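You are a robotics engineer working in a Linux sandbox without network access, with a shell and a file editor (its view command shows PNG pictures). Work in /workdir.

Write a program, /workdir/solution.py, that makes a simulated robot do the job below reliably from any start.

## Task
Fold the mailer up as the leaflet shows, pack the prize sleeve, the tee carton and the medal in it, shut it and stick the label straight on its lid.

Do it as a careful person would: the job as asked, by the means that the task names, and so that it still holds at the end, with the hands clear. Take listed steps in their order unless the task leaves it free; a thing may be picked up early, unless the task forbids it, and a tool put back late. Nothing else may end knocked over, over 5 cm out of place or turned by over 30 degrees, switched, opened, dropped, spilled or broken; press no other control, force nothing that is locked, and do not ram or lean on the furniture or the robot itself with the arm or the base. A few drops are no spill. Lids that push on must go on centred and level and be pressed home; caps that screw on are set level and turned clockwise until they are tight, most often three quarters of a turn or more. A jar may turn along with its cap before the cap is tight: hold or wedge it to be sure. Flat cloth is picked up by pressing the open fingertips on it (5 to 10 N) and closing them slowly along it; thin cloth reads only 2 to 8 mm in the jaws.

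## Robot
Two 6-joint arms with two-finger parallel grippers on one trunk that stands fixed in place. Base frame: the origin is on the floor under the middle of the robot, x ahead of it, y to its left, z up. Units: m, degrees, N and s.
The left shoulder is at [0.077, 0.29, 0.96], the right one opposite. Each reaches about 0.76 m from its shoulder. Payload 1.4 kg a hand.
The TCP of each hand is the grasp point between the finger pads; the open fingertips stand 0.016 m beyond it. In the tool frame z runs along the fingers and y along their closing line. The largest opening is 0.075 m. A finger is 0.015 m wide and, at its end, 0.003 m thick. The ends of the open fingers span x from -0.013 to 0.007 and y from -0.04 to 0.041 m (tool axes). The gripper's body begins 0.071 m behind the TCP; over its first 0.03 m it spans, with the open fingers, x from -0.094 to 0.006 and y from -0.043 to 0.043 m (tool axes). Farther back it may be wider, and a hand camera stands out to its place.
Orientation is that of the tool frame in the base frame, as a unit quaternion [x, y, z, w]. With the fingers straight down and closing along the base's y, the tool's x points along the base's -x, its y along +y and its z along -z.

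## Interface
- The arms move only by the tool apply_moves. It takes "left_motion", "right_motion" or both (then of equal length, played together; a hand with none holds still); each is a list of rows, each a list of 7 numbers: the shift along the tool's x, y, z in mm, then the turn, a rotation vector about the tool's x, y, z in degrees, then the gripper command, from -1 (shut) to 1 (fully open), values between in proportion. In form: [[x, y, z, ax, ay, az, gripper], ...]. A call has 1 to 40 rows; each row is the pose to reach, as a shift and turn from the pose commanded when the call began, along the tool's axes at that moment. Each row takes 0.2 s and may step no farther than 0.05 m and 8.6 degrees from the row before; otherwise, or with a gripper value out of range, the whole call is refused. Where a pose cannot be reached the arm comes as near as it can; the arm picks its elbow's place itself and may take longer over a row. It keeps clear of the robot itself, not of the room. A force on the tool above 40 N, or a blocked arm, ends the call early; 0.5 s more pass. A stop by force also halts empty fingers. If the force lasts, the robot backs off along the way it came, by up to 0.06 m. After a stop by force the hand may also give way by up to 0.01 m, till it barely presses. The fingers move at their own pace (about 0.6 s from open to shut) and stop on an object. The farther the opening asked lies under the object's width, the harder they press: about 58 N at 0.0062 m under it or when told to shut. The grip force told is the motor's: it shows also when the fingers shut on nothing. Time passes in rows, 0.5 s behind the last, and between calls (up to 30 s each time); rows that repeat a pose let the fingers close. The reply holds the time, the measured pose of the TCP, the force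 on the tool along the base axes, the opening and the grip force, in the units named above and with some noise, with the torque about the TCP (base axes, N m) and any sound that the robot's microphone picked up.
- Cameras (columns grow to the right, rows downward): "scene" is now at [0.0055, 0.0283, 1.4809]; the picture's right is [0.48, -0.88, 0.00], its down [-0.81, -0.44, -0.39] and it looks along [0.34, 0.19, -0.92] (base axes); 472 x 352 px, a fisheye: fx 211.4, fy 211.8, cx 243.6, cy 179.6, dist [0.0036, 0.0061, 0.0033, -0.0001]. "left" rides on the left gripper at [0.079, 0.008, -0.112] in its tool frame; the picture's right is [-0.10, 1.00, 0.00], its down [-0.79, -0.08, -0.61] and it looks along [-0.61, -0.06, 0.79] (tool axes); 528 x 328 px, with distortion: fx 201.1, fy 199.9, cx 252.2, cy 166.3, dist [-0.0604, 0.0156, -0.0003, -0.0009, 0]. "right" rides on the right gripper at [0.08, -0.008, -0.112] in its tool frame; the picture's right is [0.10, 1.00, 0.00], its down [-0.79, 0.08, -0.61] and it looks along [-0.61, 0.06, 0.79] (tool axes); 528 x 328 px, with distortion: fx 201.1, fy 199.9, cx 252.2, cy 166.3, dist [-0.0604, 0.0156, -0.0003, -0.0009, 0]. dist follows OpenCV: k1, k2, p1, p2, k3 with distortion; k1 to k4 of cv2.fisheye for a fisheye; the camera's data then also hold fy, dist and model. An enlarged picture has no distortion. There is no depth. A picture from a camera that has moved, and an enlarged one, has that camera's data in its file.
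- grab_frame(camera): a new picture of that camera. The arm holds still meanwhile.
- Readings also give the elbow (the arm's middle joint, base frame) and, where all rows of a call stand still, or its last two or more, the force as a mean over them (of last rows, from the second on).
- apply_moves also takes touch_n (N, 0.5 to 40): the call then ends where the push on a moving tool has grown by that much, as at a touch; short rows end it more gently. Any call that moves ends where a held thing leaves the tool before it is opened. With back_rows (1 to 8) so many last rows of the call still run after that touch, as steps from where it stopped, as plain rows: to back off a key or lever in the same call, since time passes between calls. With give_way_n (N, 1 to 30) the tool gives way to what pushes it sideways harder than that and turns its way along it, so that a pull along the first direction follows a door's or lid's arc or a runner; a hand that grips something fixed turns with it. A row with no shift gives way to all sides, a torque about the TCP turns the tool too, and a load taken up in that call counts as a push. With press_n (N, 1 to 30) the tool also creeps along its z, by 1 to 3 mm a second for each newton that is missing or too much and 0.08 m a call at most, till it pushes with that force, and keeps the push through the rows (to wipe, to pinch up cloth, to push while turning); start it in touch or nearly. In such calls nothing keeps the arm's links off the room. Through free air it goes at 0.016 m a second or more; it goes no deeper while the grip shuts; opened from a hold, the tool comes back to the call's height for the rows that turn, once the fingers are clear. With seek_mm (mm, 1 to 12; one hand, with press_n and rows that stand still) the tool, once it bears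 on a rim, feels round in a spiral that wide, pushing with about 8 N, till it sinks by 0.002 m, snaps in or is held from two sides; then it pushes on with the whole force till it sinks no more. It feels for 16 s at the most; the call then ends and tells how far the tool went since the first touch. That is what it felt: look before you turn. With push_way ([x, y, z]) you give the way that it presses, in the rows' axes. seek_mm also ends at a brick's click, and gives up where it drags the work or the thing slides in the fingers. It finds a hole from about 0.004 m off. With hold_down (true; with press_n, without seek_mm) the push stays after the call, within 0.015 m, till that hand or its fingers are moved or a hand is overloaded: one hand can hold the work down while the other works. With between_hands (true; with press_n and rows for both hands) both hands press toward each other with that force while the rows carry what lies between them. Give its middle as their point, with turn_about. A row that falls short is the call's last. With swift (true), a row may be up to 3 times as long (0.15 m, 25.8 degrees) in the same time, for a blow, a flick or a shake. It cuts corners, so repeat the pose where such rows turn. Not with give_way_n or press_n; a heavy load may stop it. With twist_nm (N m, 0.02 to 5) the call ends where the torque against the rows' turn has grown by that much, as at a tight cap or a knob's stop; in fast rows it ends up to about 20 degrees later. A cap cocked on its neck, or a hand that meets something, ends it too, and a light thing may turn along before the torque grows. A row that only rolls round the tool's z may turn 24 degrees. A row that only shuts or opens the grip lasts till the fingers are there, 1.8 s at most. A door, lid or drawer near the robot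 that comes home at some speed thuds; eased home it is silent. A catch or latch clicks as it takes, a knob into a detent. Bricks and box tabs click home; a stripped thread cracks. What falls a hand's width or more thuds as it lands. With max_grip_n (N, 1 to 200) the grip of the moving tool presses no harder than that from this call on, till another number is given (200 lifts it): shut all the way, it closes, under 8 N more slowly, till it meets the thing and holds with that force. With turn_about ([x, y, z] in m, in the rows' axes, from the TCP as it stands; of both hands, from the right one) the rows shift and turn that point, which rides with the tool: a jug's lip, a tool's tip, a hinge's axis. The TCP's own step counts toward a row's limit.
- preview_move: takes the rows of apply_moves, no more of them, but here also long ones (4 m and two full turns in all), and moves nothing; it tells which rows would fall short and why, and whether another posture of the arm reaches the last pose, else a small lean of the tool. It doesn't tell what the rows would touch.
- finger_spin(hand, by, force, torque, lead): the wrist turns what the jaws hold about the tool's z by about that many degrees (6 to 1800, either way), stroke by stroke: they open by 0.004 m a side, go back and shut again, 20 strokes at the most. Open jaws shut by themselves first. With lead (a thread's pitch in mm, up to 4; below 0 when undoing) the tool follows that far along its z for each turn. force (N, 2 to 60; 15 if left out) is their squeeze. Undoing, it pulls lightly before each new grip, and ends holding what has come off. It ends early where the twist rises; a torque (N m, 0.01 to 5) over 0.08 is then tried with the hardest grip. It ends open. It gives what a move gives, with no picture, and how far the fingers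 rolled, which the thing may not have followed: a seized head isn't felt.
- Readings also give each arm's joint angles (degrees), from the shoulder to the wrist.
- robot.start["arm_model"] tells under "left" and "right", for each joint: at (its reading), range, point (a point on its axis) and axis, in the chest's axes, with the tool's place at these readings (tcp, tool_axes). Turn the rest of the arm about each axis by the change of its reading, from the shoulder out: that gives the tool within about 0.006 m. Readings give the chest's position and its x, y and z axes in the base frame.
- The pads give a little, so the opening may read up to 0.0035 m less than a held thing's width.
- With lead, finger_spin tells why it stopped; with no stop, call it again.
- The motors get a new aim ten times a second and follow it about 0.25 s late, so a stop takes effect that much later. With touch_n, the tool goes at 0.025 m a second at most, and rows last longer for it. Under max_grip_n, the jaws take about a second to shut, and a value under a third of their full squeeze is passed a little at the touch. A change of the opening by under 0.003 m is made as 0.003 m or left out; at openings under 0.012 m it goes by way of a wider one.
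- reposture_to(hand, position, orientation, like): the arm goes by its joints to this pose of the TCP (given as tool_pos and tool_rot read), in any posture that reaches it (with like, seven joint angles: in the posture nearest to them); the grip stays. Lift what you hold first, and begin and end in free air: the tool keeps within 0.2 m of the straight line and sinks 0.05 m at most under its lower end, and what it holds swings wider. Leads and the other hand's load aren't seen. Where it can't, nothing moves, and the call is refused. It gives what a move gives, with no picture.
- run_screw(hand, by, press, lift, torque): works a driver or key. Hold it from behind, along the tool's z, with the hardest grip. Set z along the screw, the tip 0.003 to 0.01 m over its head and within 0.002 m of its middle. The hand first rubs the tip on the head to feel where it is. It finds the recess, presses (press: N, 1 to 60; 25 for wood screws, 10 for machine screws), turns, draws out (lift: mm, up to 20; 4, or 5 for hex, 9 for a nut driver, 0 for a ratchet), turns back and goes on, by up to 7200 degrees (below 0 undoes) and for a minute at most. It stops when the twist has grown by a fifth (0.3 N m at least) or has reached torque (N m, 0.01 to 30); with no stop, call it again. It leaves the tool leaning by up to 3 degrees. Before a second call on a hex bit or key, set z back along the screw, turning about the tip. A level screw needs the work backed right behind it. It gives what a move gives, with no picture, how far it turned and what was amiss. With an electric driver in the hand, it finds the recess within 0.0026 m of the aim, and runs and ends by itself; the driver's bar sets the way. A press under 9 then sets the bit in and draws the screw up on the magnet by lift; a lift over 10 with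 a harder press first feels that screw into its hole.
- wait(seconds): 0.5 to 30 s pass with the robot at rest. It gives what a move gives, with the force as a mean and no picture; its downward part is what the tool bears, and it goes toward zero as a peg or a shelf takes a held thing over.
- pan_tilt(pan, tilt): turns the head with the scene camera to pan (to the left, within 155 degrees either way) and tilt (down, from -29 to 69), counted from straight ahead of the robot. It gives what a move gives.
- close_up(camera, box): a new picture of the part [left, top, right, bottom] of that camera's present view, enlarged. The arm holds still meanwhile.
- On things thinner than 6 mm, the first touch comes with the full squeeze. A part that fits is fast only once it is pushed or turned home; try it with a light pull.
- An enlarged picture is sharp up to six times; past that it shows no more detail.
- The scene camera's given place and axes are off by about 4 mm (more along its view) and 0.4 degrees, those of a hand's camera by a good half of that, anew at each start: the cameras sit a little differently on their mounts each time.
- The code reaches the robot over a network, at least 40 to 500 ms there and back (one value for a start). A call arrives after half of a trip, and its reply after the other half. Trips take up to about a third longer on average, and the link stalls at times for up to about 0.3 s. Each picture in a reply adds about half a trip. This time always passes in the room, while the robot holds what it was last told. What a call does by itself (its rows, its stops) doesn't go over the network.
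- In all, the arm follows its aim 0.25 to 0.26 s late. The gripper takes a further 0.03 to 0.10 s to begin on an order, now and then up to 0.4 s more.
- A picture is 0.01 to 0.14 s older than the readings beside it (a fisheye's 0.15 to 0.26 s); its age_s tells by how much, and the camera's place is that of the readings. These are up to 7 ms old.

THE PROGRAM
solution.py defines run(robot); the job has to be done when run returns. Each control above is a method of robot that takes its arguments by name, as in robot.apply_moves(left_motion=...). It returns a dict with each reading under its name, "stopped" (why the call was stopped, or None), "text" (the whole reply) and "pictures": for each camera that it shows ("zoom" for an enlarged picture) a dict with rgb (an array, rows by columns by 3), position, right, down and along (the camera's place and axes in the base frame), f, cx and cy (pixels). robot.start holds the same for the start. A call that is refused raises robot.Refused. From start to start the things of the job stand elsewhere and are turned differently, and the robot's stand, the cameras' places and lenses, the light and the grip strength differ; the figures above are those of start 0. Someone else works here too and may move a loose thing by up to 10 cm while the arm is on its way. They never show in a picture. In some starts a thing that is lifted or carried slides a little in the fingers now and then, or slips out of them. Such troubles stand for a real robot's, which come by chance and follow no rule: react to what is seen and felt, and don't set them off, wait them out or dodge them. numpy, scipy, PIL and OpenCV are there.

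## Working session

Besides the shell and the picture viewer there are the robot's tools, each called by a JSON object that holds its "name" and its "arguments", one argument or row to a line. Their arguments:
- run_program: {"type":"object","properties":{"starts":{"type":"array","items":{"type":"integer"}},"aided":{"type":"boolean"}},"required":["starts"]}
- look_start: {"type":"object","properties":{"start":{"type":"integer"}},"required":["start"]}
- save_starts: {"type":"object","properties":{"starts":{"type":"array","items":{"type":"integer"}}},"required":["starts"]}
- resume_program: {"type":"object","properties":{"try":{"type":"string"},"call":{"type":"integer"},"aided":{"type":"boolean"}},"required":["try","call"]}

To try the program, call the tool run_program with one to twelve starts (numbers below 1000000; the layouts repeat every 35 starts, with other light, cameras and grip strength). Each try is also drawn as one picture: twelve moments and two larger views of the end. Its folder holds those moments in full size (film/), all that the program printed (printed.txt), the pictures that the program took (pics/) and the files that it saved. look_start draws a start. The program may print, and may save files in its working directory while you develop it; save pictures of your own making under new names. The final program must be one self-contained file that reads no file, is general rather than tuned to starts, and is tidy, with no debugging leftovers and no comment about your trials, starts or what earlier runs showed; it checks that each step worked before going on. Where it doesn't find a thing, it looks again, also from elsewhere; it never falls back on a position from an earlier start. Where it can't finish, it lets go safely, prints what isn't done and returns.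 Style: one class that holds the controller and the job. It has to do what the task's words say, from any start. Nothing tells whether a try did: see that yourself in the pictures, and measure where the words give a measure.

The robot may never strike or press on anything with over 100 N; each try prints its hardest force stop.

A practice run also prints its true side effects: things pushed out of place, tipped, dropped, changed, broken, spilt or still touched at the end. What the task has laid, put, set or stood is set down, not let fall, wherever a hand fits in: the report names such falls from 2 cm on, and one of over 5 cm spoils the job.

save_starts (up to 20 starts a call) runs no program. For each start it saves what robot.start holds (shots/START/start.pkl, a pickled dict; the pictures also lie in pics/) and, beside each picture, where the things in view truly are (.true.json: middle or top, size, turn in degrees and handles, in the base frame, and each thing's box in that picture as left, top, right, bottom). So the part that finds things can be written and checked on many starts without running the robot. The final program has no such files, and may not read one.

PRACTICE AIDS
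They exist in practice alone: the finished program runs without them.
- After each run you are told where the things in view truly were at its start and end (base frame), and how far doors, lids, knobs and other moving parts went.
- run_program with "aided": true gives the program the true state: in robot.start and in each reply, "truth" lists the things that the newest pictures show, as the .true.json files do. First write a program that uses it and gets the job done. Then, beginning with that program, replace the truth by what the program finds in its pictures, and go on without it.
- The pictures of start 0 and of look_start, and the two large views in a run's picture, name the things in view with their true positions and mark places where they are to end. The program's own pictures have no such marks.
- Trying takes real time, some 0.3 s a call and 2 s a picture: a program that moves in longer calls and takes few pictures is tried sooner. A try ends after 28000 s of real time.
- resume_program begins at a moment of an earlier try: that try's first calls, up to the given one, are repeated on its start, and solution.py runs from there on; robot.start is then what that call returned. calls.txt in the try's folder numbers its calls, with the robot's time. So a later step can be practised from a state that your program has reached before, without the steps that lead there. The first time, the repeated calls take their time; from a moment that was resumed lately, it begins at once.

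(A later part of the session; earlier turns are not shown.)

```bash
cd /workdir; cat dev/lib2.py
```

```text
SGN={'right':1,'left':-1}; OTHER={'right':'left','left':'right'}; KP=np.array([80,80,80,10,10,10.])
def ori(az=0,fwd=0,side=0,yaw=0):
    """own-side orientation: camera azimuth, tip pointing away by fwd, pointing across by side"""
    return rot('z',yaw)@rot('x',fwd)@rot('y',side)@tool((0,0,-1),(cd(az),sd(az),0))
def FP(w): return (0,w/2,16)
def FM(w): return (0,-w/2,16)
def dn(f): return (0,0,-f)
class D2(Dev):
    dz={'left':0,'right':0}
    def err(s,h,q):
        e=super().err(h,q); e[2]+=s.dz[h]/1000; return e
    def box(s):
        m=s.truth.get('mailer')
        if m: s.O=np.array([*m['centre'][:2],.74]); s.M=rot('z',m['yaw'])
    def aim(s,h,v,R,w,tp,F=None):
        g=SGN[h]; S=np.array([g,1,1.]); T=np.array([1,g,1.]); R=s.M@(S[:,None]*R*T[None]); tp=R@(np.array(tp)*T)/1000
        p,R=s.toread(h,s.W(np.array(v)*S)-tp,R)
        if F is not None and ik(h,p,R) is not None:
            q=ik(h,p,R); _,_,Ps,As=fk(h,q,True); p,R=fk(h,q+np.degrees(np.cross(As,p+tp-Ps)@(s.M@(np.array(F)*S))/KP))
        return p,R,None if w is None else w/37.5-1
    def m(s,h,*l,**k): return s.m2({h:l},**k)
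    def m2(s,paths,**k):
        k.setdefault('turn',8.4); return s.move({h:[s.aim(h,*x) for x in l] for h,l in paths.items()},**k)
    def servo(s,h,v,R,w,tp,n=4,tol=1.5,gain=1.0,cap=45,**k):
        """push on until the readings show the tool point at v"""
        p,Rt,g=s.aim(h,v,R,w,tp); qt=ik(h,p,Rt)
        for i in range(n):
            if np.linalg.norm(s.at(h,tp)-v)<tol: break
            pn,Rn=fk(h,ik(h,*s.cmd[h])+gain*(qt-ik(h,*s.read(h))))
            if np.linalg.norm(pn-p)>cap/1000: break
            s.go(h,pn,Rn,step=0.012,**k)
    def load(s,h,tp=TIP):
        q=ik(h,*s.read(h)); p,R,Ps,As=fk(h,q,True); J=np.cross(As,p+R@(np.array(tp)*[1,SGN[h],1])/1000-Ps); t=KP*np.radians(ik(h,*s.cmd[h])-q); W=1/np.array([4,8,8,1,1,1.])
        return s.M.T@np.linalg.lstsq(J*W[:,None],t*W,rcond=None)[0]*[SGN[h],1,1]
    def at(s,h,tp=TIP): return s.tip(h,np.array(tp)*[1,SGN[h],1])*[SGN[h],1,1]
    def F(s,h): return s.M.T@np.array(s.last[h+'_ft_force'])*[SGN[h],1,1]
    def Tq(s,h): return s.M.T@np.array(s.last[h+'_wrist_torque'])*[1,SGN[h],SGN[h]]
    def w(s,h): return s.last[h+'_width']*1000
    def say(s,tag,h,tp=TIP): log(f'[{s.n}] {tag} {h[0]} at',s.at(h,tp),'F',s.F(h),'load',s.load(h,tp),'w',round(s.w(h),1))
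    def ang(s,names,cam='scene',tag=None,v=(0,0,20),half=30):
        if cam=='scene':
            if s.cam is None: s.cam=s.frame('scene')
            c=s.zoom('scene',s.cam,s.W(v),half)
        else: c=s.frame(cam)
        if tag: cv2.imwrite(f'v_{s.n:03d}_{tag}.png',c['rgb'][:,:,::-1])
        T={SHORT.get(t['name'][7:]):t.get('now') for t in s.last.get('truth',[])}
        return ' '.join(f'{n}={T.get(n)}' for n in names.split() if n in T)
    def look(s,tag=None,cam='scene',v=(0,0,20),half=45):
        a=s.ang(' '.join(SHORT.values()),cam,tag,v,half); m=s.truth.get('mailer'); log(f'[{s.n}] look {tag}',a,'| box',s.M.T@(np.array(m['centre'])-s.O)*1000,m['yaw'],m['tilt'])
    def park(s,*hs):
        P={}
        for h in hs:
            p,R=s.cmd[h]; g=SGN[h]
            P[h]=[(np.r_[p[:2],max(p[2],0.87)],R,None),(np.array([0.28,-0.34*g,0.97]),rot('z',g*35)@DOWN,None)]
        s.move(P,step=0.045,turn=8.4)
    def drag(s,h,v,X,Y,yaw,R=None):
        R=ori(-30,5,10) if R is None else R; v=np.array([*v,2.7])
        s.m(h,(v+UP*60,R,60,TIP),(v+UP*8,R,60,TIP),step=0.04); v[2]=0; s.m(h,(v,R,60,TIP),(v,R,60,TIP,dn(3)),(v,R,60,TIP,dn(9)),step=0.008)
        O0,y0=s.O.copy(),np.degrees(np.arctan2(s.M[1,0],s.M[0,0])); P=[]
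        for u in np.linspace(0,1,6)[1:]:
            s.O=O0+(np.array([X,Y,.74])-O0)*u; s.M=rot('z',y0+(yaw-y0)*u); d=s.M.T@(np.array([X,Y,.74])-O0); d*=3.5/(np.linalg.norm(d)+1e-4)
            P.append(s.aim(h,v,R,60,TIP,(d[0]*SGN[h],d[1],-9)))
        s.move({h:P},step=0.012,hold=1); s.m(h,(v+UP*10,R,60,TIP),(v+UP*70,R,60,TIP))
    def hold(s,h,xy,R,f=15,w=0,z=2.7):
        s.m(h,((*xy,70),R,w,TIP),((*xy,z+8),R,w,TIP),step=0.045); s.m(h,((*xy,z-3),R,w,TIP),((*xy,z-3),R,w,TIP,dn(3)),step=0.006); s.m(h,((*xy,z-3),R,w,TIP,dn(f)),step=0.02)
def pinch(b,h,E,out,lean,tops,F=18,sq=11,cl=10,tag=None,names='F B L Lbe Rbe Lw Rw Ri Li Rt Lt Ro Lo Rfe Lfe'):
    """E: landing point of the outer finger, out: direction from the inner to the outer finger"""
    out=np.array([*out,0.]); ax=np.cross(out,UP); cam=np.array([1.,0,0]) if abs(out[1])>.5 else np.array([0,-1.,0])
    R0=tool(-UP,cam)@rot('y',-lean); R=lambda a:rot(ax,a)@R0; A,B=(FM,FP) if R0[:,1]@out>0 else (FP,FM); lev=-2.0; E=np.array([*E,0.])
    b.m(h,(E+UP*50,R(lev),75,B(75)),(E+UP*10,R(lev),75,B(75)),step=0.045,max_grip_n=200)
    mid=E-out*37.5-UP; b.m(h,(mid,R(lev),75,TIP),(mid,R(lev),75,TIP,dn(3)),step=0.005)
    b.m(h,(mid,R(lev),75,TIP,dn(F)),step=0.015,hold=1)
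    w=75-cl; b.m(h,(mid,R(lev),w,TIP,dn(F)),hold=1)
    b.grip[h]=-1; b.call('apply_moves',**{h+'_motion':[[0,0,0,0,0,0,-1]]},max_grip_n=sq)
    w=b.w(h); a0=b.at(h,A(w)); a0[2]=0; w0=w
    for a in tops:
        b.m(h,(a0,R(lev+a),0,A(w),dn(F)),turn=2 if a<15 else 3); w=b.w(h)
        if tag: log(f'[{b.n}]  a',a,b.ang(names,h,f'{tag}{a}'),f'w {w:.1f}',b.at(h,A(w)),b.at(h,B(w)))
        if w<w0-8-a*.3: log('slipped'); break
    return a0,lambda a:R(lev+a),A
def unpinch(b,h,a0,R,A,a):
    b.m(h,(a0,R(a),75,A(75),dn(12)),hold=1); b.m(h,(a0,R(a),75,A(75)),(a0+UP*60,R(a/2),75,A(75)),max_grip_n=200)
def lift(b,h,dz=70):
    p=b.at(h); R=b.M.T@b.true(h)[1]; g=SGN[h]; R=np.array([g,1,1.])[:,None]*R*np.array([1,g,1.])[None]
    b.m(h,(p,R,None,TIP),(p+UP*dz,R,None,TIP),step=0.03)
X1=np.array([1.,0,0]); Y1=np.array([0,1.,0])
def wallf(s,th):
    """hinge point, radial, inner normal of front (s=-1) or back (s=1) wall"""
    return np.array([0,49.*s,1.4]),np.array([0,s*cd(th),sd(th)]),np.array([0,-s*sd(th),cd(th)])
def wallgrip(th,x,r,lean):
    o,rr,n=wallf(-1,th); return o+X1*x+rr*r,ori(0,90-th,lean)
def eargrip(s,th,ph,e,r,psi,cam):
    o,rr,n=wallf(s,th); ee=X1*cd(ph)+n*sd(ph)
    return o+X1*80+rr*r+ee*e,tool(-(ee*cd(psi)+rr*sd(psi)),cam*(ee*sd(psi)-rr*cd(psi)))
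def chain3(a,b,c,r):
    d=lambda t:np.array([cd(t),0,sd(t)]); return np.array([83.3,0,1.4])+57*d(a)+6.9*d(a+b)+r*d(a+b+c)
def seq(a,b,st): 
    a,b=np.array(a,float),np.array(b,float); n=int(np.max(np.abs(b-a))/st)+1; return [a+(b-a)*(i+1)/n for i in range(n)]
def carry(b,h,v,R,X,Y,yaw,f=1):
    O0,y0=b.O.copy(),np.degrees(np.arctan2(b.M[1,0],b.M[0,0])); P=[]
    for u in np.linspace(0,1,6)[1:]:
        b.O=O0+(np.array([X,Y,.74])-O0)*u; b.M=rot('z',y0+(yaw-y0)*u); P.append(b.aim(h,v,R,0,TIP,dn(f)))
    b.move({h:P},step=0.012,turn=4,hold=2)
def goto(b,h,v,R,w,tp,**k):
    """joint-space move"""
    p,Rt,g=b.aim(h,v,R,w,tp); q0,q1=ik(h,*b.cmd[h]),ik(h,p,Rt); n=int(np.abs(q1-q0).max()/12)+1
    b.move({h:[(*fk(h,q0+(q1-q0)*(i+1)/n),g) for i in range(n)]},step=0.048,turn=8.4,**k)
def slide(b,X,Y,yaw,f=5):
    y0=np.degrees(np.arctan2(b.M[1,0],b.M[0,0])); d=(yaw-y0+180)%360-180; C0=b.W((0,15,0)); C1=np.array([X,Y,.74])+rot('z',yaw)@[0,.015,0]; O,M=b.O,b.M
    b.O=np.array([0,0,.74]); b.M=rot('z',-90); loc=lambda p:b.M.T@(p-b.O)*1000
    def pt(h,u): return loc(C0+(C1-C0)*u+rot('z',d*(u-.5))@[0,-.1*SGN[h],0])*[SGN[h],1,1]
    R=lambda h,u:rot('z',d*(u-.5)*SGN[h])@ori(-50,10,15); H=('left','right')
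    b.m2({h:[(pt(h,0)+UP*90,R(h,0),0,TIP),(pt(h,0)+UP*10,R(h,0),0,TIP)] for h in H},step=0.04)
    b.m2({h:[(pt(h,0),R(h,0),0,TIP),(pt(h,0),R(h,0),0,TIP,dn(f))] for h in H},step=0.006,hold=1)
    off={h:b.at(h)-pt(h,0) for h in H}; U=np.linspace(0,1,9)
    unit=lambda v:v/(np.linalg.norm(v)+3)
    b.m2({h:[(pt(h,u)+off[h]*[1,1,0],R(h,u),0,TIP,unit(pt(h,u+.1)-pt(h,u))*.7*f+dn(f)) for u in U] for h in H},step=0.012,hold=2)
    for h in H: b.say('slid',h); log('   want',pt(h,1)+off[h])
    b.m2({h:[(b.at(h)*[1,1,0],R(h,1),0,TIP,dn(f)),(b.at(h)*[1,1,0],R(h,1),0,TIP),(b.at(h)+UP*90,R(h,1),0,TIP)] for h in H},step=0.03)
    b.O,b.M=O,M
def setf(b,x,y,yaw): b.O=np.array([x,y,.74]); b.M=rot('z',yaw)
def shift(b,h,name,X,Y,yaw,z):
    """item frame: long axis along y"""
    t=b.truth[name]; x,y=t['centre'][:2]; rad=np.degrees(np.arctan2(y+.3*SGN[h],x-.06)); a=(t['yaw']-rad+90)%180-90+rad-90; O,M=b.O,b.M
    R=ori(-90,28,0); setf(b,x,y,a); goto(b,h,(0,-20,90),R,70,TIP); b.m(h,((0,0,z),R,70,TIP),hold=1); b.m(h,((0,0,z),R,0,TIP),hold=5,max_grip_n=10); b.say('item',h)
    b.m(h,((0,0,z+30),R,0,TIP)); setf(b,X,Y,yaw); b.m(h,((0,0,z+30),R,0,TIP),((0,0,z+5),R,0,TIP)); b.m(h,((0,0,z),R,0,TIP,dn(1)),hold=2,step=0.004)
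    b.m(h,((0,0,z),R,70,TIP),hold=2); b.m(h,((0,0,100),R,70,TIP),max_grip_n=200); b.O,b.M=O,M
def wing(th,ph,e,r,psi,cam,L=0):
    o,rr,n=wallf(1,th); o=o+rr*57.3; _,rr,n=wallf(1,th+L); ee=X1*cd(ph)+n*sd(ph)
    return o+X1*72+rr*r+ee*e,tool(-(ee*cd(psi)+rr*sd(psi)),cam*(ee*sd(psi)-rr*cd(psi)))
def resync(b,h): b.call('wait',seconds=0.5); b.cmd[h]=b.read(h)
def two(xi,zi,xo,zo,f=(0,0),fwd=28,y=-4):
    w=np.hypot(xo-xi,zo-zi); return (xi,y,zi),rot('y',np.degrees(np.arctan2(zi-zo,xo-xi)))@ori(-90,fwd,0),w,FP(w),(f[0],0,f[1])
def behind(a,t,c,ln,w,f,fwd=28,y=-4):
    T=a+t+c; n=np.array([-sd(T),0,cd(T)]); off=np.interp(T,[120,200],[5,1.5])
    return chain3(a,t,c,33)-n*off+Y1*y,rot('y',ln)@ori(-90,fwd,0),w,FP(w),n*f
def swing(b,h,G,a0,a1,up,dwell=6,tag=None):
    """G(ph) -> point, R"""
    v,R=G(a0[0]); R=G(a0[1])[1]; goto(b,h,v-R[:,2]*up+UP*50,R,36,TIP); b.m(h,(v-R[:,2]*up,R,36,TIP),(v,R,36,TIP),hold=1); b.m(h,(*G(a0[1]),0,TIP),hold=2,max_grip_n=200); b.say('grip',h)
    b.m(h,*[(*G(a),0,TIP,dn(1)) for a in seq(a0[1],a1,8)],hold=2); b.look(tag,h); b.call('wait',seconds=dwell)
    v,R=G(88); b.m(h,*[(*G(a),0,TIP) for a in seq(a1,88,8)],(v,R,20,TIP),(v,R,20,TIP),(v-R[:,2]*30+UP*25,R,20,TIP),(v-R[:,2]*50+UP*80,R,20,TIP)); b.look(None,h)
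def takefront(b,h,th=86):
    v,R=wallgrip(th,44,36,30); goto(b,h,v-R[:,2]*30+UP*50,R,40,TIP); b.m(h,(v-R[:,2]*30,R,40,TIP),(v,R,40,TIP),(v,R,40,TIP),(v,R,0,TIP),hold=2,max_grip_n=200); b.say('front',h); return v,R
def dropfront(b,h,v,R):
    b.m(h,(v,R,0,TIP),(v,R,30,TIP),(v,R,30,TIP),(v-R[:,2]*40+UP*30,R,30,TIP)); b.park(h)

def die(xi,zi,be,fx,fz,xo=87,fwd=28): return two(xi,zi,xo,zi-(xo-xi)*np.tan(np.radians(be)),(fx,fz),fwd)
def roll(b,h,tag=None):
    def beh(a,t,c,r,ln,w,f):
        T=a+t+c; n=np.array([-sd(T),0,cd(T)]); return chain3(a,t,c,r)-n*np.interp(T,[120,200],[5,1.5])-Y1*4,rot('y',ln)@ori(-90,28,0),w,FP(w),n*f
    K=[(20,1,15,33,45,36,0),(32,1,15,33,45,42,0),(60,3,16,26,35,46,1.3),(88,8,20,18,30,38,2.2),(90,30,25,15,32,31,3.5)]
    v0,R0,w,tp,_=beh(*K[0]); b.m(h,(v0+[45,0,60],R0,w,tp),(v0+[35,0,10],R0,w,tp),(v0,R0,w,tp),hold=1)
    b.m(h,*[beh(*k) for k0,k1 in zip(K,K[1:]) for k in seq(k0,k1,8)],hold=1); b.say('up',h,FP(b.w(h))); b.look(tag and 'up',h); b.box()
    K=[(67,72,34,-2,-3),(66,60,30,-2,-7),(65,46,20,-1.5,-8)]
    b.m(h,*[die(*k) for k0,k1 in zip(K,K[1:]) for k in seq(k0,k1,3)],hold=2,step=0.01,turn=3); b.say('mid',h,FP(b.w(h))); b.look(tag and 'mid',h)
    K=[K[-1],(58,30,8,-1,-6),(53,10,-1,-1,-3)]
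    b.m(h,*[die(*k) for k0,k1 in zip(K,K[1:]) for k in seq(k0,k1,4)],hold=2,step=0.01,turn=3); b.say('low',h,FP(b.w(h))); b.look(tag and 'low',h)
    R=rot('y',-1)@ori(-90,28,0)
    b.m(h,*[((86,-4,9),R,w,FM(w),dn(1)) for w in (28,22,16,10)],hold=2,max_grip_n=45); b.say('close',h,FP(b.w(h))); b.look(tag and 'c',h)
    b.m(h,((80,-4,9),R,0,TIP),hold=3,max_grip_n=20); b.say('shut',h)
def latch(b,h,tag):
    R=lambda ln:rot('y',ln)@ori(-90,28,0); W=lambda be:(9+38*sd(be))/cd(be)
    r=b.m(h,*[((75.5,-4,9),R(-be),0,FP(W(be)),(1,0,-8)) for be in range(4,19,2)],hold=3); b.say('lean',h,FP(b.w(h))); b.look(tag and 'lean',h)
    b.m(h,((75,-4,9),R(-18),30,FP(22)),((80,-4,14),R(0),60,TIP),((80,-10,85),R(0),60,TIP),max_grip_n=200); b.look(None,h)
def side(b,h,X,Y,first,tag=None):
    o=OTHER[h]; v,Rv=takefront(b,o,88); carry(b,o,v,Rv,X,Y,-90,0); b.m(o,(v,Rv,0,TIP,dn(12)),hold=1); b.look(); b.box()
    goto(b,h,(180,-22,110),ori(-90,20,0),75,TIP)
    for tops in((3,10,20,28),(4,14,24,30)):
        a0,Rp,A=pinch(b,h,(206,-22),(1,0),20,tops,F=18,sq=13,cl=8)
        unpinch(b,h,a0,Rp,A,tops[-1]); b.look(None,h); b.box()
    R=lambda t:rot('y',90-t)@ori(-90,15,0); B=FM(40)
    b.m(h,((225,-15,60),R(45),40,B),((215,-15,12),R(35),40,B)); b.m(h,((208,-15,3),R(35),40,B),((180,-15,3),R(35),40,B),step=0.007,hold=1)
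    b.m(h,(chain3(0,8,27,33)-Y1*15,R(35),0,TIP),step=0.008,hold=2); b.say('grip',h)
    if not 0.1<b.w(h)<5: return
    K=[(0,8,27),(30,15,25),(60,12,20),(80,10,15)]
    b.m(h,*[(chain3(*k,33)-Y1*15,R(k.sum()),0,TIP,dn(1.5)) for k0,k1 in zip(K,K[1:]) for k in seq(k0,k1,6)],hold=2); b.look(None,h)
    k=(38,6,16); b.m(h,*[(chain3(*k,33)-Y1*15,R(k.sum()),0,TIP) for k in seq(K[-1],k,6)])
    b.m(h,(chain3(*k,33)-Y1*15,R(62),40,TIP),(chain3(*k,33)-Y1*15,R(62),40,TIP),(chain3(*k,90)-Y1*15,R(62),40,TIP)); b.look(None,h); b.box()
    if first:
        b.m(o,(v,Rv,0,TIP),(v,Rv,30,TIP),(v,Rv,30,TIP),(v-Rv[:,2]*40+UP*60,Rv,30,TIP))
        G=lambda th:eargrip(1,th,82,28,32,46,1); v,R=G(78); goto(b,o,v+UP*70,R,30,TIP); b.m(o,(v-R[:,2]*30,R,30,TIP),(v,R,30,TIP),(v,R,30,TIP),(v,R,0,TIP),hold=2,max_grip_n=200); b.say('ear',o)
        v,Rv=G(90); b.m(o,(*G(84),0,TIP,dn(4)),(v,Rv,0,TIP,dn(6)),hold=2); b.look(None,o)
    return finish(b,h,v,Rv,tag)
def finish(b,h,v,Rv,tag):
    o=OTHER[h]; O,M=b.O,b.M; b.box(); n0=b.clicks; roll(b,h,tag); O2,M2=b.O,b.M
    b.O,b.M=O,M; b.m(o,(v,Rv,0,TIP),(v,Rv,26,TIP),(v,Rv,26,TIP),(v-Rv[:,2]*25+UP*50,Rv,26,TIP),max_grip_n=200); b.park(o)
    b.O,b.M=O2,M2; latch(b,h,tag); b.park(h); b.look('sc'); b.box(); return b.clicks>n0
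def pack(b,h,name,x,y,z,z0):
    t=b.truth[name]; cx,cy=t['centre'][:2]; rad=np.degrees(np.arctan2(cy+.3*SGN[h],cx-.06)); per=90 if name=='medal' else 180; a=(t['yaw']-rad+per/2)%per-per/2+rad-90; O,M=b.O,b.M
    R=ori(-90,30,0); setf(b,cx,cy,a); goto(b,h,(0,-20,90),R,72,TIP); b.m(h,((0,0,z),R,72,TIP),hold=1); b.say('at',h); b.m(h,((0,0,z),R,0,TIP),hold=5,max_grip_n=10); b.say('item',h); w=b.w(h); e=b.at(h)-[0,0,z]
    b.m(h,((0,0,z+85),R,0,TIP)); b.O,b.M=O,M; v=np.array([x,y+e[1],z+z0+e[2]])
    goto(b,h,(x,y-25,z+85),R,0,TIP); b.m(h,((*v[:2],z+75),R,0,TIP),hold=1); b.say('over',h); b.look('o'+name[:3],h); b.m(h,(v+UP*4,R,0,TIP),step=0.012); b.m(h,(v,R,0,TIP,dn(1.5)),hold=2,step=0.004); b.say('set',h)
    b.m(h,(v,R,w+7,TIP),hold=2); b.m(h,(v+[0,-10,90],R,w+7,TIP),max_grip_n=200); b.park(h); b.look(name[:3]); t=b.truth[name]; b.box(); log(name,b.M.T@(np.array(t['centre'])-b.O)*1000,t['yaw']-b.truth['mailer']['yaw'])
def takeside(b,h):
    v,R=np.array([80,-27,42.]),ori(-90,30,0); goto(b,h,v+[0,-20,60],R,26,TIP); b.m(h,(v+UP*30,R,26,TIP),(v,R,26,TIP),(v,R,26,TIP),(v,R,0,TIP),hold=4,max_grip_n=20); b.m(h,(v,R,0,TIP,dn(6))); b.say('side',h); return v,R
def dropside(b,h,v,R):
    b.m(h,(v,R,0,TIP),(v,R,22,TIP),(v,R,22,TIP),(v+[0,-10,40],R,22,TIP),(v+[40,-40,90],R,22,TIP),max_grip_n=200); b.park(h)
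def wingpath(y0=51.5,z=112):
    R=ori(0,0,45); P=lambda w:(-13,-w/2,16) if R[1,1]>0 else (-13,w/2,16)
    K=[(100,14,36),(99,0,36),(94,-14,36),(85,-22,36),(73,-25,36),(60,-24,34),(49,-21,28)]
    return [((x,y0+y,z),R,w,P(w)) for x,y,w in K],lambda w:((49,y0+1.5-w,z),R,w,P(w))
def foldwing(b,h,w=8):
    o=OTHER[h]; v,Rv=takeside(b,o); K,S=wingpath(); k=K[0]
    goto(b,h,np.add(k[0],(45,0,40)),*k[1:]); b.m(h,k,hold=1); b.look('w0',h); b.m(h,*K[1:5],step=0.007,hold=1); b.say('w90',h,k[3]); b.look('w90',h); b.m(h,*K[5:],step=0.007,hold=1); b.look('w130',h)
    b.m(h,S(20),S(14),S(w),hold=3,max_grip_n=30); b.say('sq',h); b.look('sq',h); b.m(h,S(30),hold=1,max_grip_n=200); k=S(40); b.m(h,(np.add(k[0],(45,6,15)),*k[1:]),(np.add(k[0],(70,0,60)),*k[1:])); b.park(h); dropside(b,o,v,Rv); b.look('wing'); b.box()
def flapf(L,T,B=88):
    o,rr,_=wallf(1,B); o=o+rr*57.3; _,rl,nl=wallf(1,B+L); c=o+rl*94.3; _,rf,nf=wallf(1,B+L+T); return c,rl,nl,rf,nf
def flapgrip(L,T,x=25,r=28,lean=35):
    c,_,_,rf,_=flapf(L,T); return c+rf*r+X1*x,ori(0,88+L+T-90,lean)
def preflap(b,h):
    G=lambda L,T:flapgrip(L,T,25,28,45); v,R=G(-1,0); goto(b,h,v-R[:,2]*55,R,44,TIP); b.m(h,(v,R,44,TIP),(v,R,44,TIP),(v,R,0,TIP),hold=2,max_grip_n=200); b.say('flap',h); b.look('fg',h)
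    if not 0.1<b.w(h)<5: return
    b.m(h,*[(*G(*k),0,TIP,dn(4)) for k in seq((-1,0),(-11,97),6)],hold=2); b.say('flap',h); b.look('f97',h); b.call('wait',seconds=15)
    v,R=G(0,60); b.m(h,*[(*G(*k),0,TIP,dn(1)) for k in seq((-11,97),(0,60),6)],(v,R,24,TIP),(v,R,24,TIP),(v-R[:,2]*60,R,24,TIP)); b.look('frest',h); b.box(); return True
def corner(L,T,r,s,x=22,lam=40,B=90):
    c,rl,nl,rf,nf=flapf(L,T,B); Pf=c+rf*r-nf*1.4; d=c-rl*s-nl*1.4-Pf; w=np.linalg.norm(d); fw=np.degrees(np.arctan2(d[2],d[1]))
    if fw<0: fw=0; w=max(d[1]+4,38)
    return Pf+X1*x,ori(0,fw,lam),w,(7,w/2,16)
def close(b,h):
    k=corner(2,55,35,10); goto(b,h,k[0]+[45,0,45],*k[1:]); b.m(h,(k[0]+UP*25,*k[1:]),k,hold=1); b.look('c0',h)
    K=[(2,55,35,10),(10,100,35,11),(30,107,35,22),(55,110,35,30),(66,109,35,30)]
    for k0,k1 in zip(K,K[1:]):
        b.m(h,*[(*corner(*k),dn(1.5)) for k in seq(k0,k1,4)],hold=2); k=corner(*k1); b.say('c',h,k[3]); log('   want',k[0]); b.look(f'c{k1[0]}',h)
    R=k[1]
    def rear(L,w,f=2): c,rl,nl,_,_=flapf(L,0,90); return c-rl*30-nl*1.4+X1*22,R,w,(7,-w/2,16),dn(f)
    b.m(h,rear(66,48),rear(66,62),hold=2); b.look('rel',h)
    b.m(h,rear(72,62,3),rear(80,62,4),rear(90,62,5),hold=2,step=0.005); b.say('down',h,(7,-31,16)); b.look('down',h)
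    b.m(h,rear(90,62,14),hold=3); b.look('press',h); b.call('wait',seconds=5); b.m(h,rear(90,62,0),(rear(90,62)[0]+[20,0,70],*rear(90,62)[1:4])); b.look('off',h); b.park(h)
```

```bash
cd /workdir; cat dev/lib1.py dev/kin2.py dev/cal12.py; echo ------; cat dev/e43.py; echo -----; cat dev/mk dev/lg dev/dry.py
```

```text
np.set_printoptions(precision=1,suppress=True,linewidth=200)
LOG=open('log.txt','w')
def log(*a): print(*a,file=LOG,flush=True)
SHORT={'front wall':'F','back wall':'B','lid':'L','tuck flap':'T'}
for sd in('left','right'):
    for k,v in {'outer wall':'o','wall top':'t','inner wall':'i','front ear':'fe','back ear':'be','lid wing':'w'}.items(): SHORT[sd+' '+k]=sd[0].upper()+v
class Dev(Bot):
    def __init__(s,robot):
        super().__init__(robot); s.cam=None
        s.O=np.array([.384,.056,.74]); s.M=rot('z',-91); s.box()
    def box(s):
        m=s.truth.get('mailer')
        if m: s.O=np.array([*m['centre'][:2],.74]); s.M=rot('z',m['yaw'])
    def err(s,h,q): return basis(h,q,['off','sag','base'])[0]@np.array(WCAL[h])
    def toread(s,h,p,R):
        p2,R2=p,R
        for _ in range(2):
            q=ik(h,p2,R2)
            if q is None: log('NO IK',h,p*1000); return p2,R2
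            e=s.err(h,q); p2=p-e[:3]; R2=Rot.from_rotvec(-e[3:]).as_matrix()@R
        if margin(h,p2,R2)<1: log('LIMIT',h,ik(h,p2,R2))
        return p2,R2
    def true(s,h):
        p,R=s.read(h); e=s.err(h,joints(s.last,h)); return p+e[:3],Rot.from_rotvec(e[3:]).as_matrix()@R
    def W(s,v): return s.O+s.M@np.array(v,float)/1000
    def mv(s,paths,**k):
        """waypoints (point in mailer mm, R in mailer frame, opening mm, tool point mm)"""
        P={}
        for h,l in paths.items():
            P[h]=[]
            for v,R,w,tp in l:
                R=s.M@R; p=s.W(v)-R@np.array(tp)/1000
                P[h].append((*s.toread(h,p,R),None if w is None else w/37.5-1))
        r=s.move(P,**k)
        return r
    def tip(s,h,tp):
        p,R=s.true(h); return s.M.T@(p+R@np.array(tp)/1000-s.O)*1000
    def rep(s,tag,h,tp):
        r=s.last; log(f'[{s.n}] {tag}',h,'tip',s.tip(h,tp),'F',s.M.T@np.array(r.get(h+'_mean force',r[h+'_ft_force'])),'w',round(r[h+'_width']*1000,1),'lag',s.M.T@(s.read(h)[0]-s.cmd[h][0])*1000)
    def see(s,tag,v=(0,0,0),half=40,cam='scene'):
        if cam=='scene':
            if s.cam is None: s.cam=s.frame('scene')
            c=s.zoom('scene',s.cam,s.W(v),half)
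        else: c=s.frame(cam)
        T={t['name']:t for t in s.last.get('truth',[])}
        cv2.imwrite(f'v_{s.n:03d}_{tag}.png',c['rgb'][:,:,::-1])
        m=T.get('mailer'); 
        log(f'[{s.n}] see {tag}',None if m is None else (s.M.T@(np.array(m['centre'])-s.O)*1000,m['yaw'],m['tilt']),' '.join(f"{SHORT[n[7:]]}={t['now']:.0f}" for n,t in T.items() if n[7:] in SHORT))
def tool(z,x):
    z=np.array(z,float); z/=np.linalg.norm(z); x=np.array(x,float); x-=z*(x@z); x/=np.linalg.norm(x); return np.c_[x,np.cross(z,x),z]
def sd(a): return np.sin(np.radians(a))
def cd(a): return np.cos(np.radians(a))
TIP=(0,0,16)
def holddown(b,h,v,R,f=20):
    b.mv({h:[((v[0],v[1],120),R,0,TIP),((v[0],v[1],12),R,0,TIP)]},hold=2)
    b.mv({h:[((v[0],v[1],0),R,0,TIP)]},hold=1,step=0.005)
    r=b.call('apply_moves',**{h+'_motion':[[0,0,0,0,0,0,-1]]*8},press_n=f,push_way=list(map(float,b.cmd[h][1].T@[0,0,-1])),hold_down=True); b.rep('press',h,TIP)
UP=np.array([0,0,1.])
def pinch(b,h,E,out,cam,steps,name,xz=0,f=16,cl=12,dz=-36,want=0.5,lev=-2.3):
    E=np.array([*E,0.]); out=np.array([*out,0.]); cam=np.array([*cam,0.])
    Rf=lambda a: tool(out*sd(a)-UP*cd(a),cam)@rot('y',xz)
    sg=1 if Rf(0)[:,1]@out>0 else -1
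    A=lambda w:(0,-sg*w/2,16); B=lambda w:(0,sg*w/2,16)
    b.mv({h:[(E+UP*70,Rf(lev),75,B(75)),(E+UP*15,Rf(lev),75,B(75))]},hold=1)
    a0=E-out*75
    b.mv({h:[(a0+UP*dz,Rf(lev),75,A(75))]},hold=2,step=0.012,turn=1,max_grip_n=200)
    for it in range(5):
        r=b.last; F=(b.M.T@np.array(r[h+'_ft_force']))[2]; t=b.M.T@np.array(r[h+'_wrist_torque']); share=0.5-np.cross(out,UP)@t/(0.075*F)
        if abs(share-want)<0.2: break
        lev+=np.clip((want-share)*1.7,-1.5,1.5)
        b.mv({h:[(a0+UP*dz,Rf(lev),75,A(75))]},hold=2,turn=1)
    w=75-cl; a0=a0+out*(75-w)/2; z0=b.tip(h,A(75))[2]
    b.mv({h:[(a0+UP*dz,Rf(lev),w,A(w))]},hold=1,step=0.002)
    line=f'xz {xz} f {f} cl {cl} lev {lev:.1f} F {F:.0f} share {share:.2f} zA {z0:.1f}|'
    b.grip[h]=-1; b.call('apply_moves',**{h+'_motion':[[0,0,0,0,0,0,-1]]},max_grip_n=f)
    d0=b.tip(h,B(w))[2]-b.tip(h,A(w))[2]
    for a in steps:
        if a: b.mv({h:[(a0+UP*dz,Rf(lev+a),0,A(w))]},turn=2)
        c=b.frame(h); T={t['name']:t for t in b.last['truth']}; wn=b.last[h+'_width']*1000; cv2.imwrite(f'v_{b.n:03d}_p{a}.png',c['rgb'][:,:,::-1])
        line+=f" a{a} {b.tip(h,B(wn))[2]-b.tip(h,A(wn))[2]-d0:.1f}/{[T.get('mailer '+n,{}).get('now') for n in name]} w{wn:.1f} g{b.last[h+'_finger_force']:.0f} F{b.last[h+'_ft_force'][2]:.0f};"
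        if wn<40: break
    log(line)
    b.mv({h:[(a0+UP*dz,Rf(lev+a),75,A(75))]},hold=1)
    b.mv({h:[(a0+UP*30-out*25,Rf(a),75,A(75)),(a0+UP*110-out*40,Rf(a/2),75,A(75))]},hold=1); b.see('off',cam=h); b.box()
QMIN=np.array([-148,-88,2,-88,2,-118.]); QMAX=np.array([173,118,175,88,178,118.])
def chain(h):
    s=1 if h=='left' else -1
    P=np.array([[.06,.3*s,.96],[.08,.3*s,.96],[.08,.3*s,1.224],[.325,.3*s,1.284],[.399,.3*s,1.284],[.399,.3*s,1.284]])
    A=np.array([[0,0,-s],[0,1,0],[0,1,0],[0,1,0],[0,0,s],[-s,0,0.]])
    return P,A,np.array([.5653,.3*s,1.24]),np.array([[0,0,1.],[0,1,0],[-1,0,0]])
Q0=np.array([0,0,90,0,90,0.])
def fk(h,q,full=False):
    P,A,t,T=chain(h); R=np.eye(3); o=np.zeros(3); Ps=[];As=[]
    for i in range(6):
        Ps.append(R@P[i]+o); As.append(R@A[i])
        Ri=Rot.from_rotvec(A[i]*np.radians(q[i]-Q0[i])).as_matrix()
        o=o+R@(P[i]-Ri@P[i]); R=R@Ri
    if full: return R@t+o,R@T,np.array(Ps),np.array(As)
    return R@t+o,R@T
def ik(h,p,R):
    s=1 if h=='left' else -1
    W=np.asarray(p)-0.044*R[:,0]-0.1663*R[:,2]-[.06,.3*s,.96]
    a=np.arctan2(W[1],W[0]); Rz=rot('z',np.degrees(a)); L=Rz.T@R; z=L[:,2]
    yaw=np.arcsin(np.clip(z[1],-1,1)); pitch=np.arctan2(-z[2],z[0])
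    u=np.hypot(W[0],W[1])-0.02-0.074*np.cos(pitch); v=W[2]+0.074*np.sin(pitch)
    l1,l2=0.264,np.hypot(.245,.06); d=np.hypot(u,v); c=(d*d-l1*l1-l2*l2)/(2*l1*l2)
    if abs(c)>1: return None
    e=np.arccos(c); q2=np.arctan2(u,v)-np.arctan2(l2*np.sin(e),l1+l2*np.cos(e)); q4=e+np.arctan2(.06,.245)
    q5=pitch-q2-(q4-np.pi/2)
    M=(rot('y',np.degrees(pitch))@rot('z',np.degrees(yaw))).T@L
    roll=np.arctan2(M[2,1],M[1,1])
    q=np.degrees([-s*a,q2,q4,q5,np.pi/2+s*yaw,-s*roll]); q[3]=(q[3]+180)%360-180
    return q
def margin(h,p,R):
    q=ik(h,p,R)
    if q is None: return -99
    m=np.minimum(q-QMIN,QMAX-q); m[2]=min(m[2],(q[2]-20))
    return m.min()
def joints(r,h):
    q=r[h+'_joint angles']; return np.array([q[0],q[1],*q[3:]])
def gtorque(h,q):
    p,R,Ps,As=fk(h,q,True)
    com=[None,(Ps[1]+Ps[2])/2,(Ps[2]+Ps[3])/2,(Ps[3]+Ps[4])/2,Ps[4]+R[:,2]*0.01,Ps[4]+R[:,2]*0.07]; m=[0,1.2,0.9,0.45,0.4,0.7]
    t=np.zeros(6)
    for i in range(6):
        for j in range(max(i,1),6): t[i]+=As[i]@np.cross(com[j]-Ps[i],[0,0,-9.81*m[j]])
    return t
def basis(h,q,names):
    p,R,Ps,As=fk(h,q,True); J=np.vstack([np.cross(As,p-Ps).T,As.T]); cols=[];pri=[]
    if 'off' in names:
        cols+=list(J.T); pri+=[np.radians(2)]*6
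    if 'sag' in names:
        t=gtorque(h,q)
        for i,sg in zip((1,2,3,4),(.001,.002,.02,.02)): cols.append(J[:,i]*t[i]); pri.append(sg)
    if 'play' in names:
        t=gtorque(h,q)
        for i in (3,4): cols.append(J[:,i]*np.tanh(t[i]/0.05)); pri.append(0.005)
    if 'base' in names:
        for a in np.eye(3): cols.append(np.r_[a,0,0,0]); pri.append(.003)
        for a in np.eye(3)[:2]: cols.append(np.r_[np.cross(a,p-Ps[1]),a]); pri.append(.005)
    if 'len' in names:
        for i in (1,2): d=Ps[i+1]-Ps[i]; cols.append(np.r_[d/np.linalg.norm(d),0,0,0]); pri.append(.002)
    if 'gain' in names:
        for i in range(6): cols.append(J[:,i]*np.radians(q[i]-[30,40,80,50,80,0][i])); pri.append(.01)
    if 'cam' in names:
        cp=p+R@[.08,0,-.112]
        for a in R.T: cols.append(np.r_[a,0,0,0]); pri.append(.003)
        for a in R.T: cols.append(np.r_[np.cross(a,p-cp),a]); pri.append(.005)
    return np.array(cols).T,np.array(pri)
WCAL={'left': [0.01134133806787936, 0.01076245052563916, -0.007935061008142813, -0.021468285724781266, 0.012410802683368872, 0.01908278670516701, -5.351554908353691e-05, 0.0024117804218543202, 0.0004128598138133607, 0.010737683652652577, -0.0017182363103674279, 0.0032809403456624305, -0.0020916734212379317, -0.006200102409983441, -0.0065969335388803545], 'right': [-0.02225533236565147, -0.01318823912588013, -0.002605963891810048, 0.002102257757205479, -0.04693547569382868, -0.020698257731085447, 0.0013330909927283894, 0.002397015615513514, 0.011599141194399247, 0.020345425849677523, -0.002979156575106571, 0.0013310076505784981, -0.0037887923631813574, -0.0014137366113667962, -0.020006121204754767]}
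------
def run(robot):
    b=D2(robot); b.dz={'left':0,'right':-3}; o,h='left','right'; b.look(None,h)
    setf(b,.41,.06,-90); v,Rv=wallgrip(88,44,36,30); b.cmd[o]=b.aim(o,v,Rv,0,TIP,dn(12))[:2]; b.grip[o]=-1
    if not finish(b,h,v,Rv,None): return
    pack(b,'left','prize sleeve',33,7,27,2.7); pack(b,'left','tee carton',-22,5,8,2.7); pack(b,'right','medal',22,5,8,20.7)
    foldwing(b,'left'); foldwing(b,'right')
    goto(b,o,(95,0,130),ori(0,0,35),40,TIP); b.m(o,((85,0,68),ori(0,0,35),40,TIP),hold=1); b.m(o,((85,0,58),ori(0,0,35),40,TIP),((85,0,58),ori(0,0,35),40,TIP,dn(8)),step=0.006,hold=1); b.say('ridge',o)
    if preflap(b,h): close(b,h)
    b.m(o,((85,0,58),ori(0,0,35),40,TIP),((120,0,110),ori(0,0,35),40,TIP)); b.park(o); b.look('end')
-----
#!/bin/bash
cd /workdir; cat dev/lib0.py dev/kin2.py dev/cal12.py dev/lib1.py dev/lib2.py $(for f in "$@"; do echo dev/$f.py; done) > solution.py
#!/bin/bash
# usage: lg cols width [glob]  : log and montage of the newest run
d=$(ls -d /workdir/runs/* | tail -1); cd $d; sed 's/ [A-Za-z]*=-\?[01]\.[0-9]\b//g; s/array//' log.txt
[ -n "$1" ] && python3 /workdir/dev/mont.py /workdir/t.png $1 $2 ${3:-v_*.png}
# dry run of solution.py against a stub robot: reports joint margins and refusals
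import os,sys,pickle,numpy as np
from scipy.spatial.transform import Rotation as Rot
src=open('/workdir/solution.py').read(); st=pickle.load(open(f'/workdir/shots/{sys.argv[1] if len(sys.argv)>1 else 12}/start.pkl','rb'))
os.chdir('/tmp'); G={}; exec(src,G)
class R:
    class Refused(Exception): pass
    def __init__(s): s.start=st; s.s=dict(st); s.s['truth']=[dict(name='mailer',centre=[*map(float,sys.argv[2:4]),.741],yaw=float(sys.argv[4]),tilt=0)] if len(sys.argv)>2 else []; s.s['truth']+=[t for f in __import__('glob').glob(f'/workdir/shots/{sys.argv[1]}/pics/*.true.json') for t in __import__('json').load(open(f))['things'] if not t['name'].startswith('mailer')]; s.start=s.s; s.s['text']='heard: click'; s.s['stopped']=None; s.n=0; s.t=0
    def apply_moves(s,**k):
        s.n+=1; s.s=dict(s.s); worst=[]
        for h in('left','right'):
            rows=k.get(h+'_motion')
            if not rows: continue
            p=np.array(s.s[h+'_tool_pos']); R0=Rot.from_quat(s.s[h+'_tool_rot']); m=99; bd=9
            for r in rows:
                p1=p+R0.apply(r[:3])/1000; R1=R0*Rot.from_rotvec(np.radians(r[3:6])); mm=G['margin'](h,p1,R1.as_matrix()); q=G['ik'](h,p1,R1.as_matrix())
                if q is not None: mm=min(mm,162-q[2])
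                if q is not None:
                    _,_,Ps,_=G['fk'](h,q,True); u=np.linspace(0,1,6)[:,None]; S=np.vstack([Ps[2]+(Ps[3]-Ps[2])*u,Ps[3]+(Ps[4]-Ps[3])*u,Ps[4]+R1.as_matrix()[:,2]*0.09*u])
                    bd=min(bd,np.linalg.norm(np.maximum(np.stack([S[:,0],abs(S[:,1])-.08,S[:,2]-.82],-1),0),axis=-1).min())
                if mm<m: m,qq=mm,q
            if bd<0.21: print('call',s.n,h,'body',round(bd,3))
            if m<6: print('call',s.n,h,'margin',round(m,1),qq)
            s.s[h+'_tool_pos']=list(p1); s.s[h+'_tool_rot']=list(R1.as_quat()); s.s[h+"_width"]=max((r[6]+1)*0.0375,0.001)
            if q is not None: s.s[h+'_joint angles']=[q[0],q[1],0,*q[2:]]
            s.s[h+'_ft_force']=[0,0,17.]; s.s[h+'_wrist_torque']=[0,0,0.]; n=len(rows)
        s.t+=n*0.2+0.7
        return s.s
    def other(s,**k):
        s.n+=1; s.t+=0.4; r=dict(s.s); r['pictures']={**st['pictures'],'zoom':st['pictures']['scene']}; return r
    def __getattr__(s,n): return s.other
_b=G['D2'].box
def _box(s):
    if not hasattr(s,'_1'): _b(s); s._1=1
G['D2'].box=_box
r=R(); G['run'](r); print('calls',r.n,'time',round(r.t))
```

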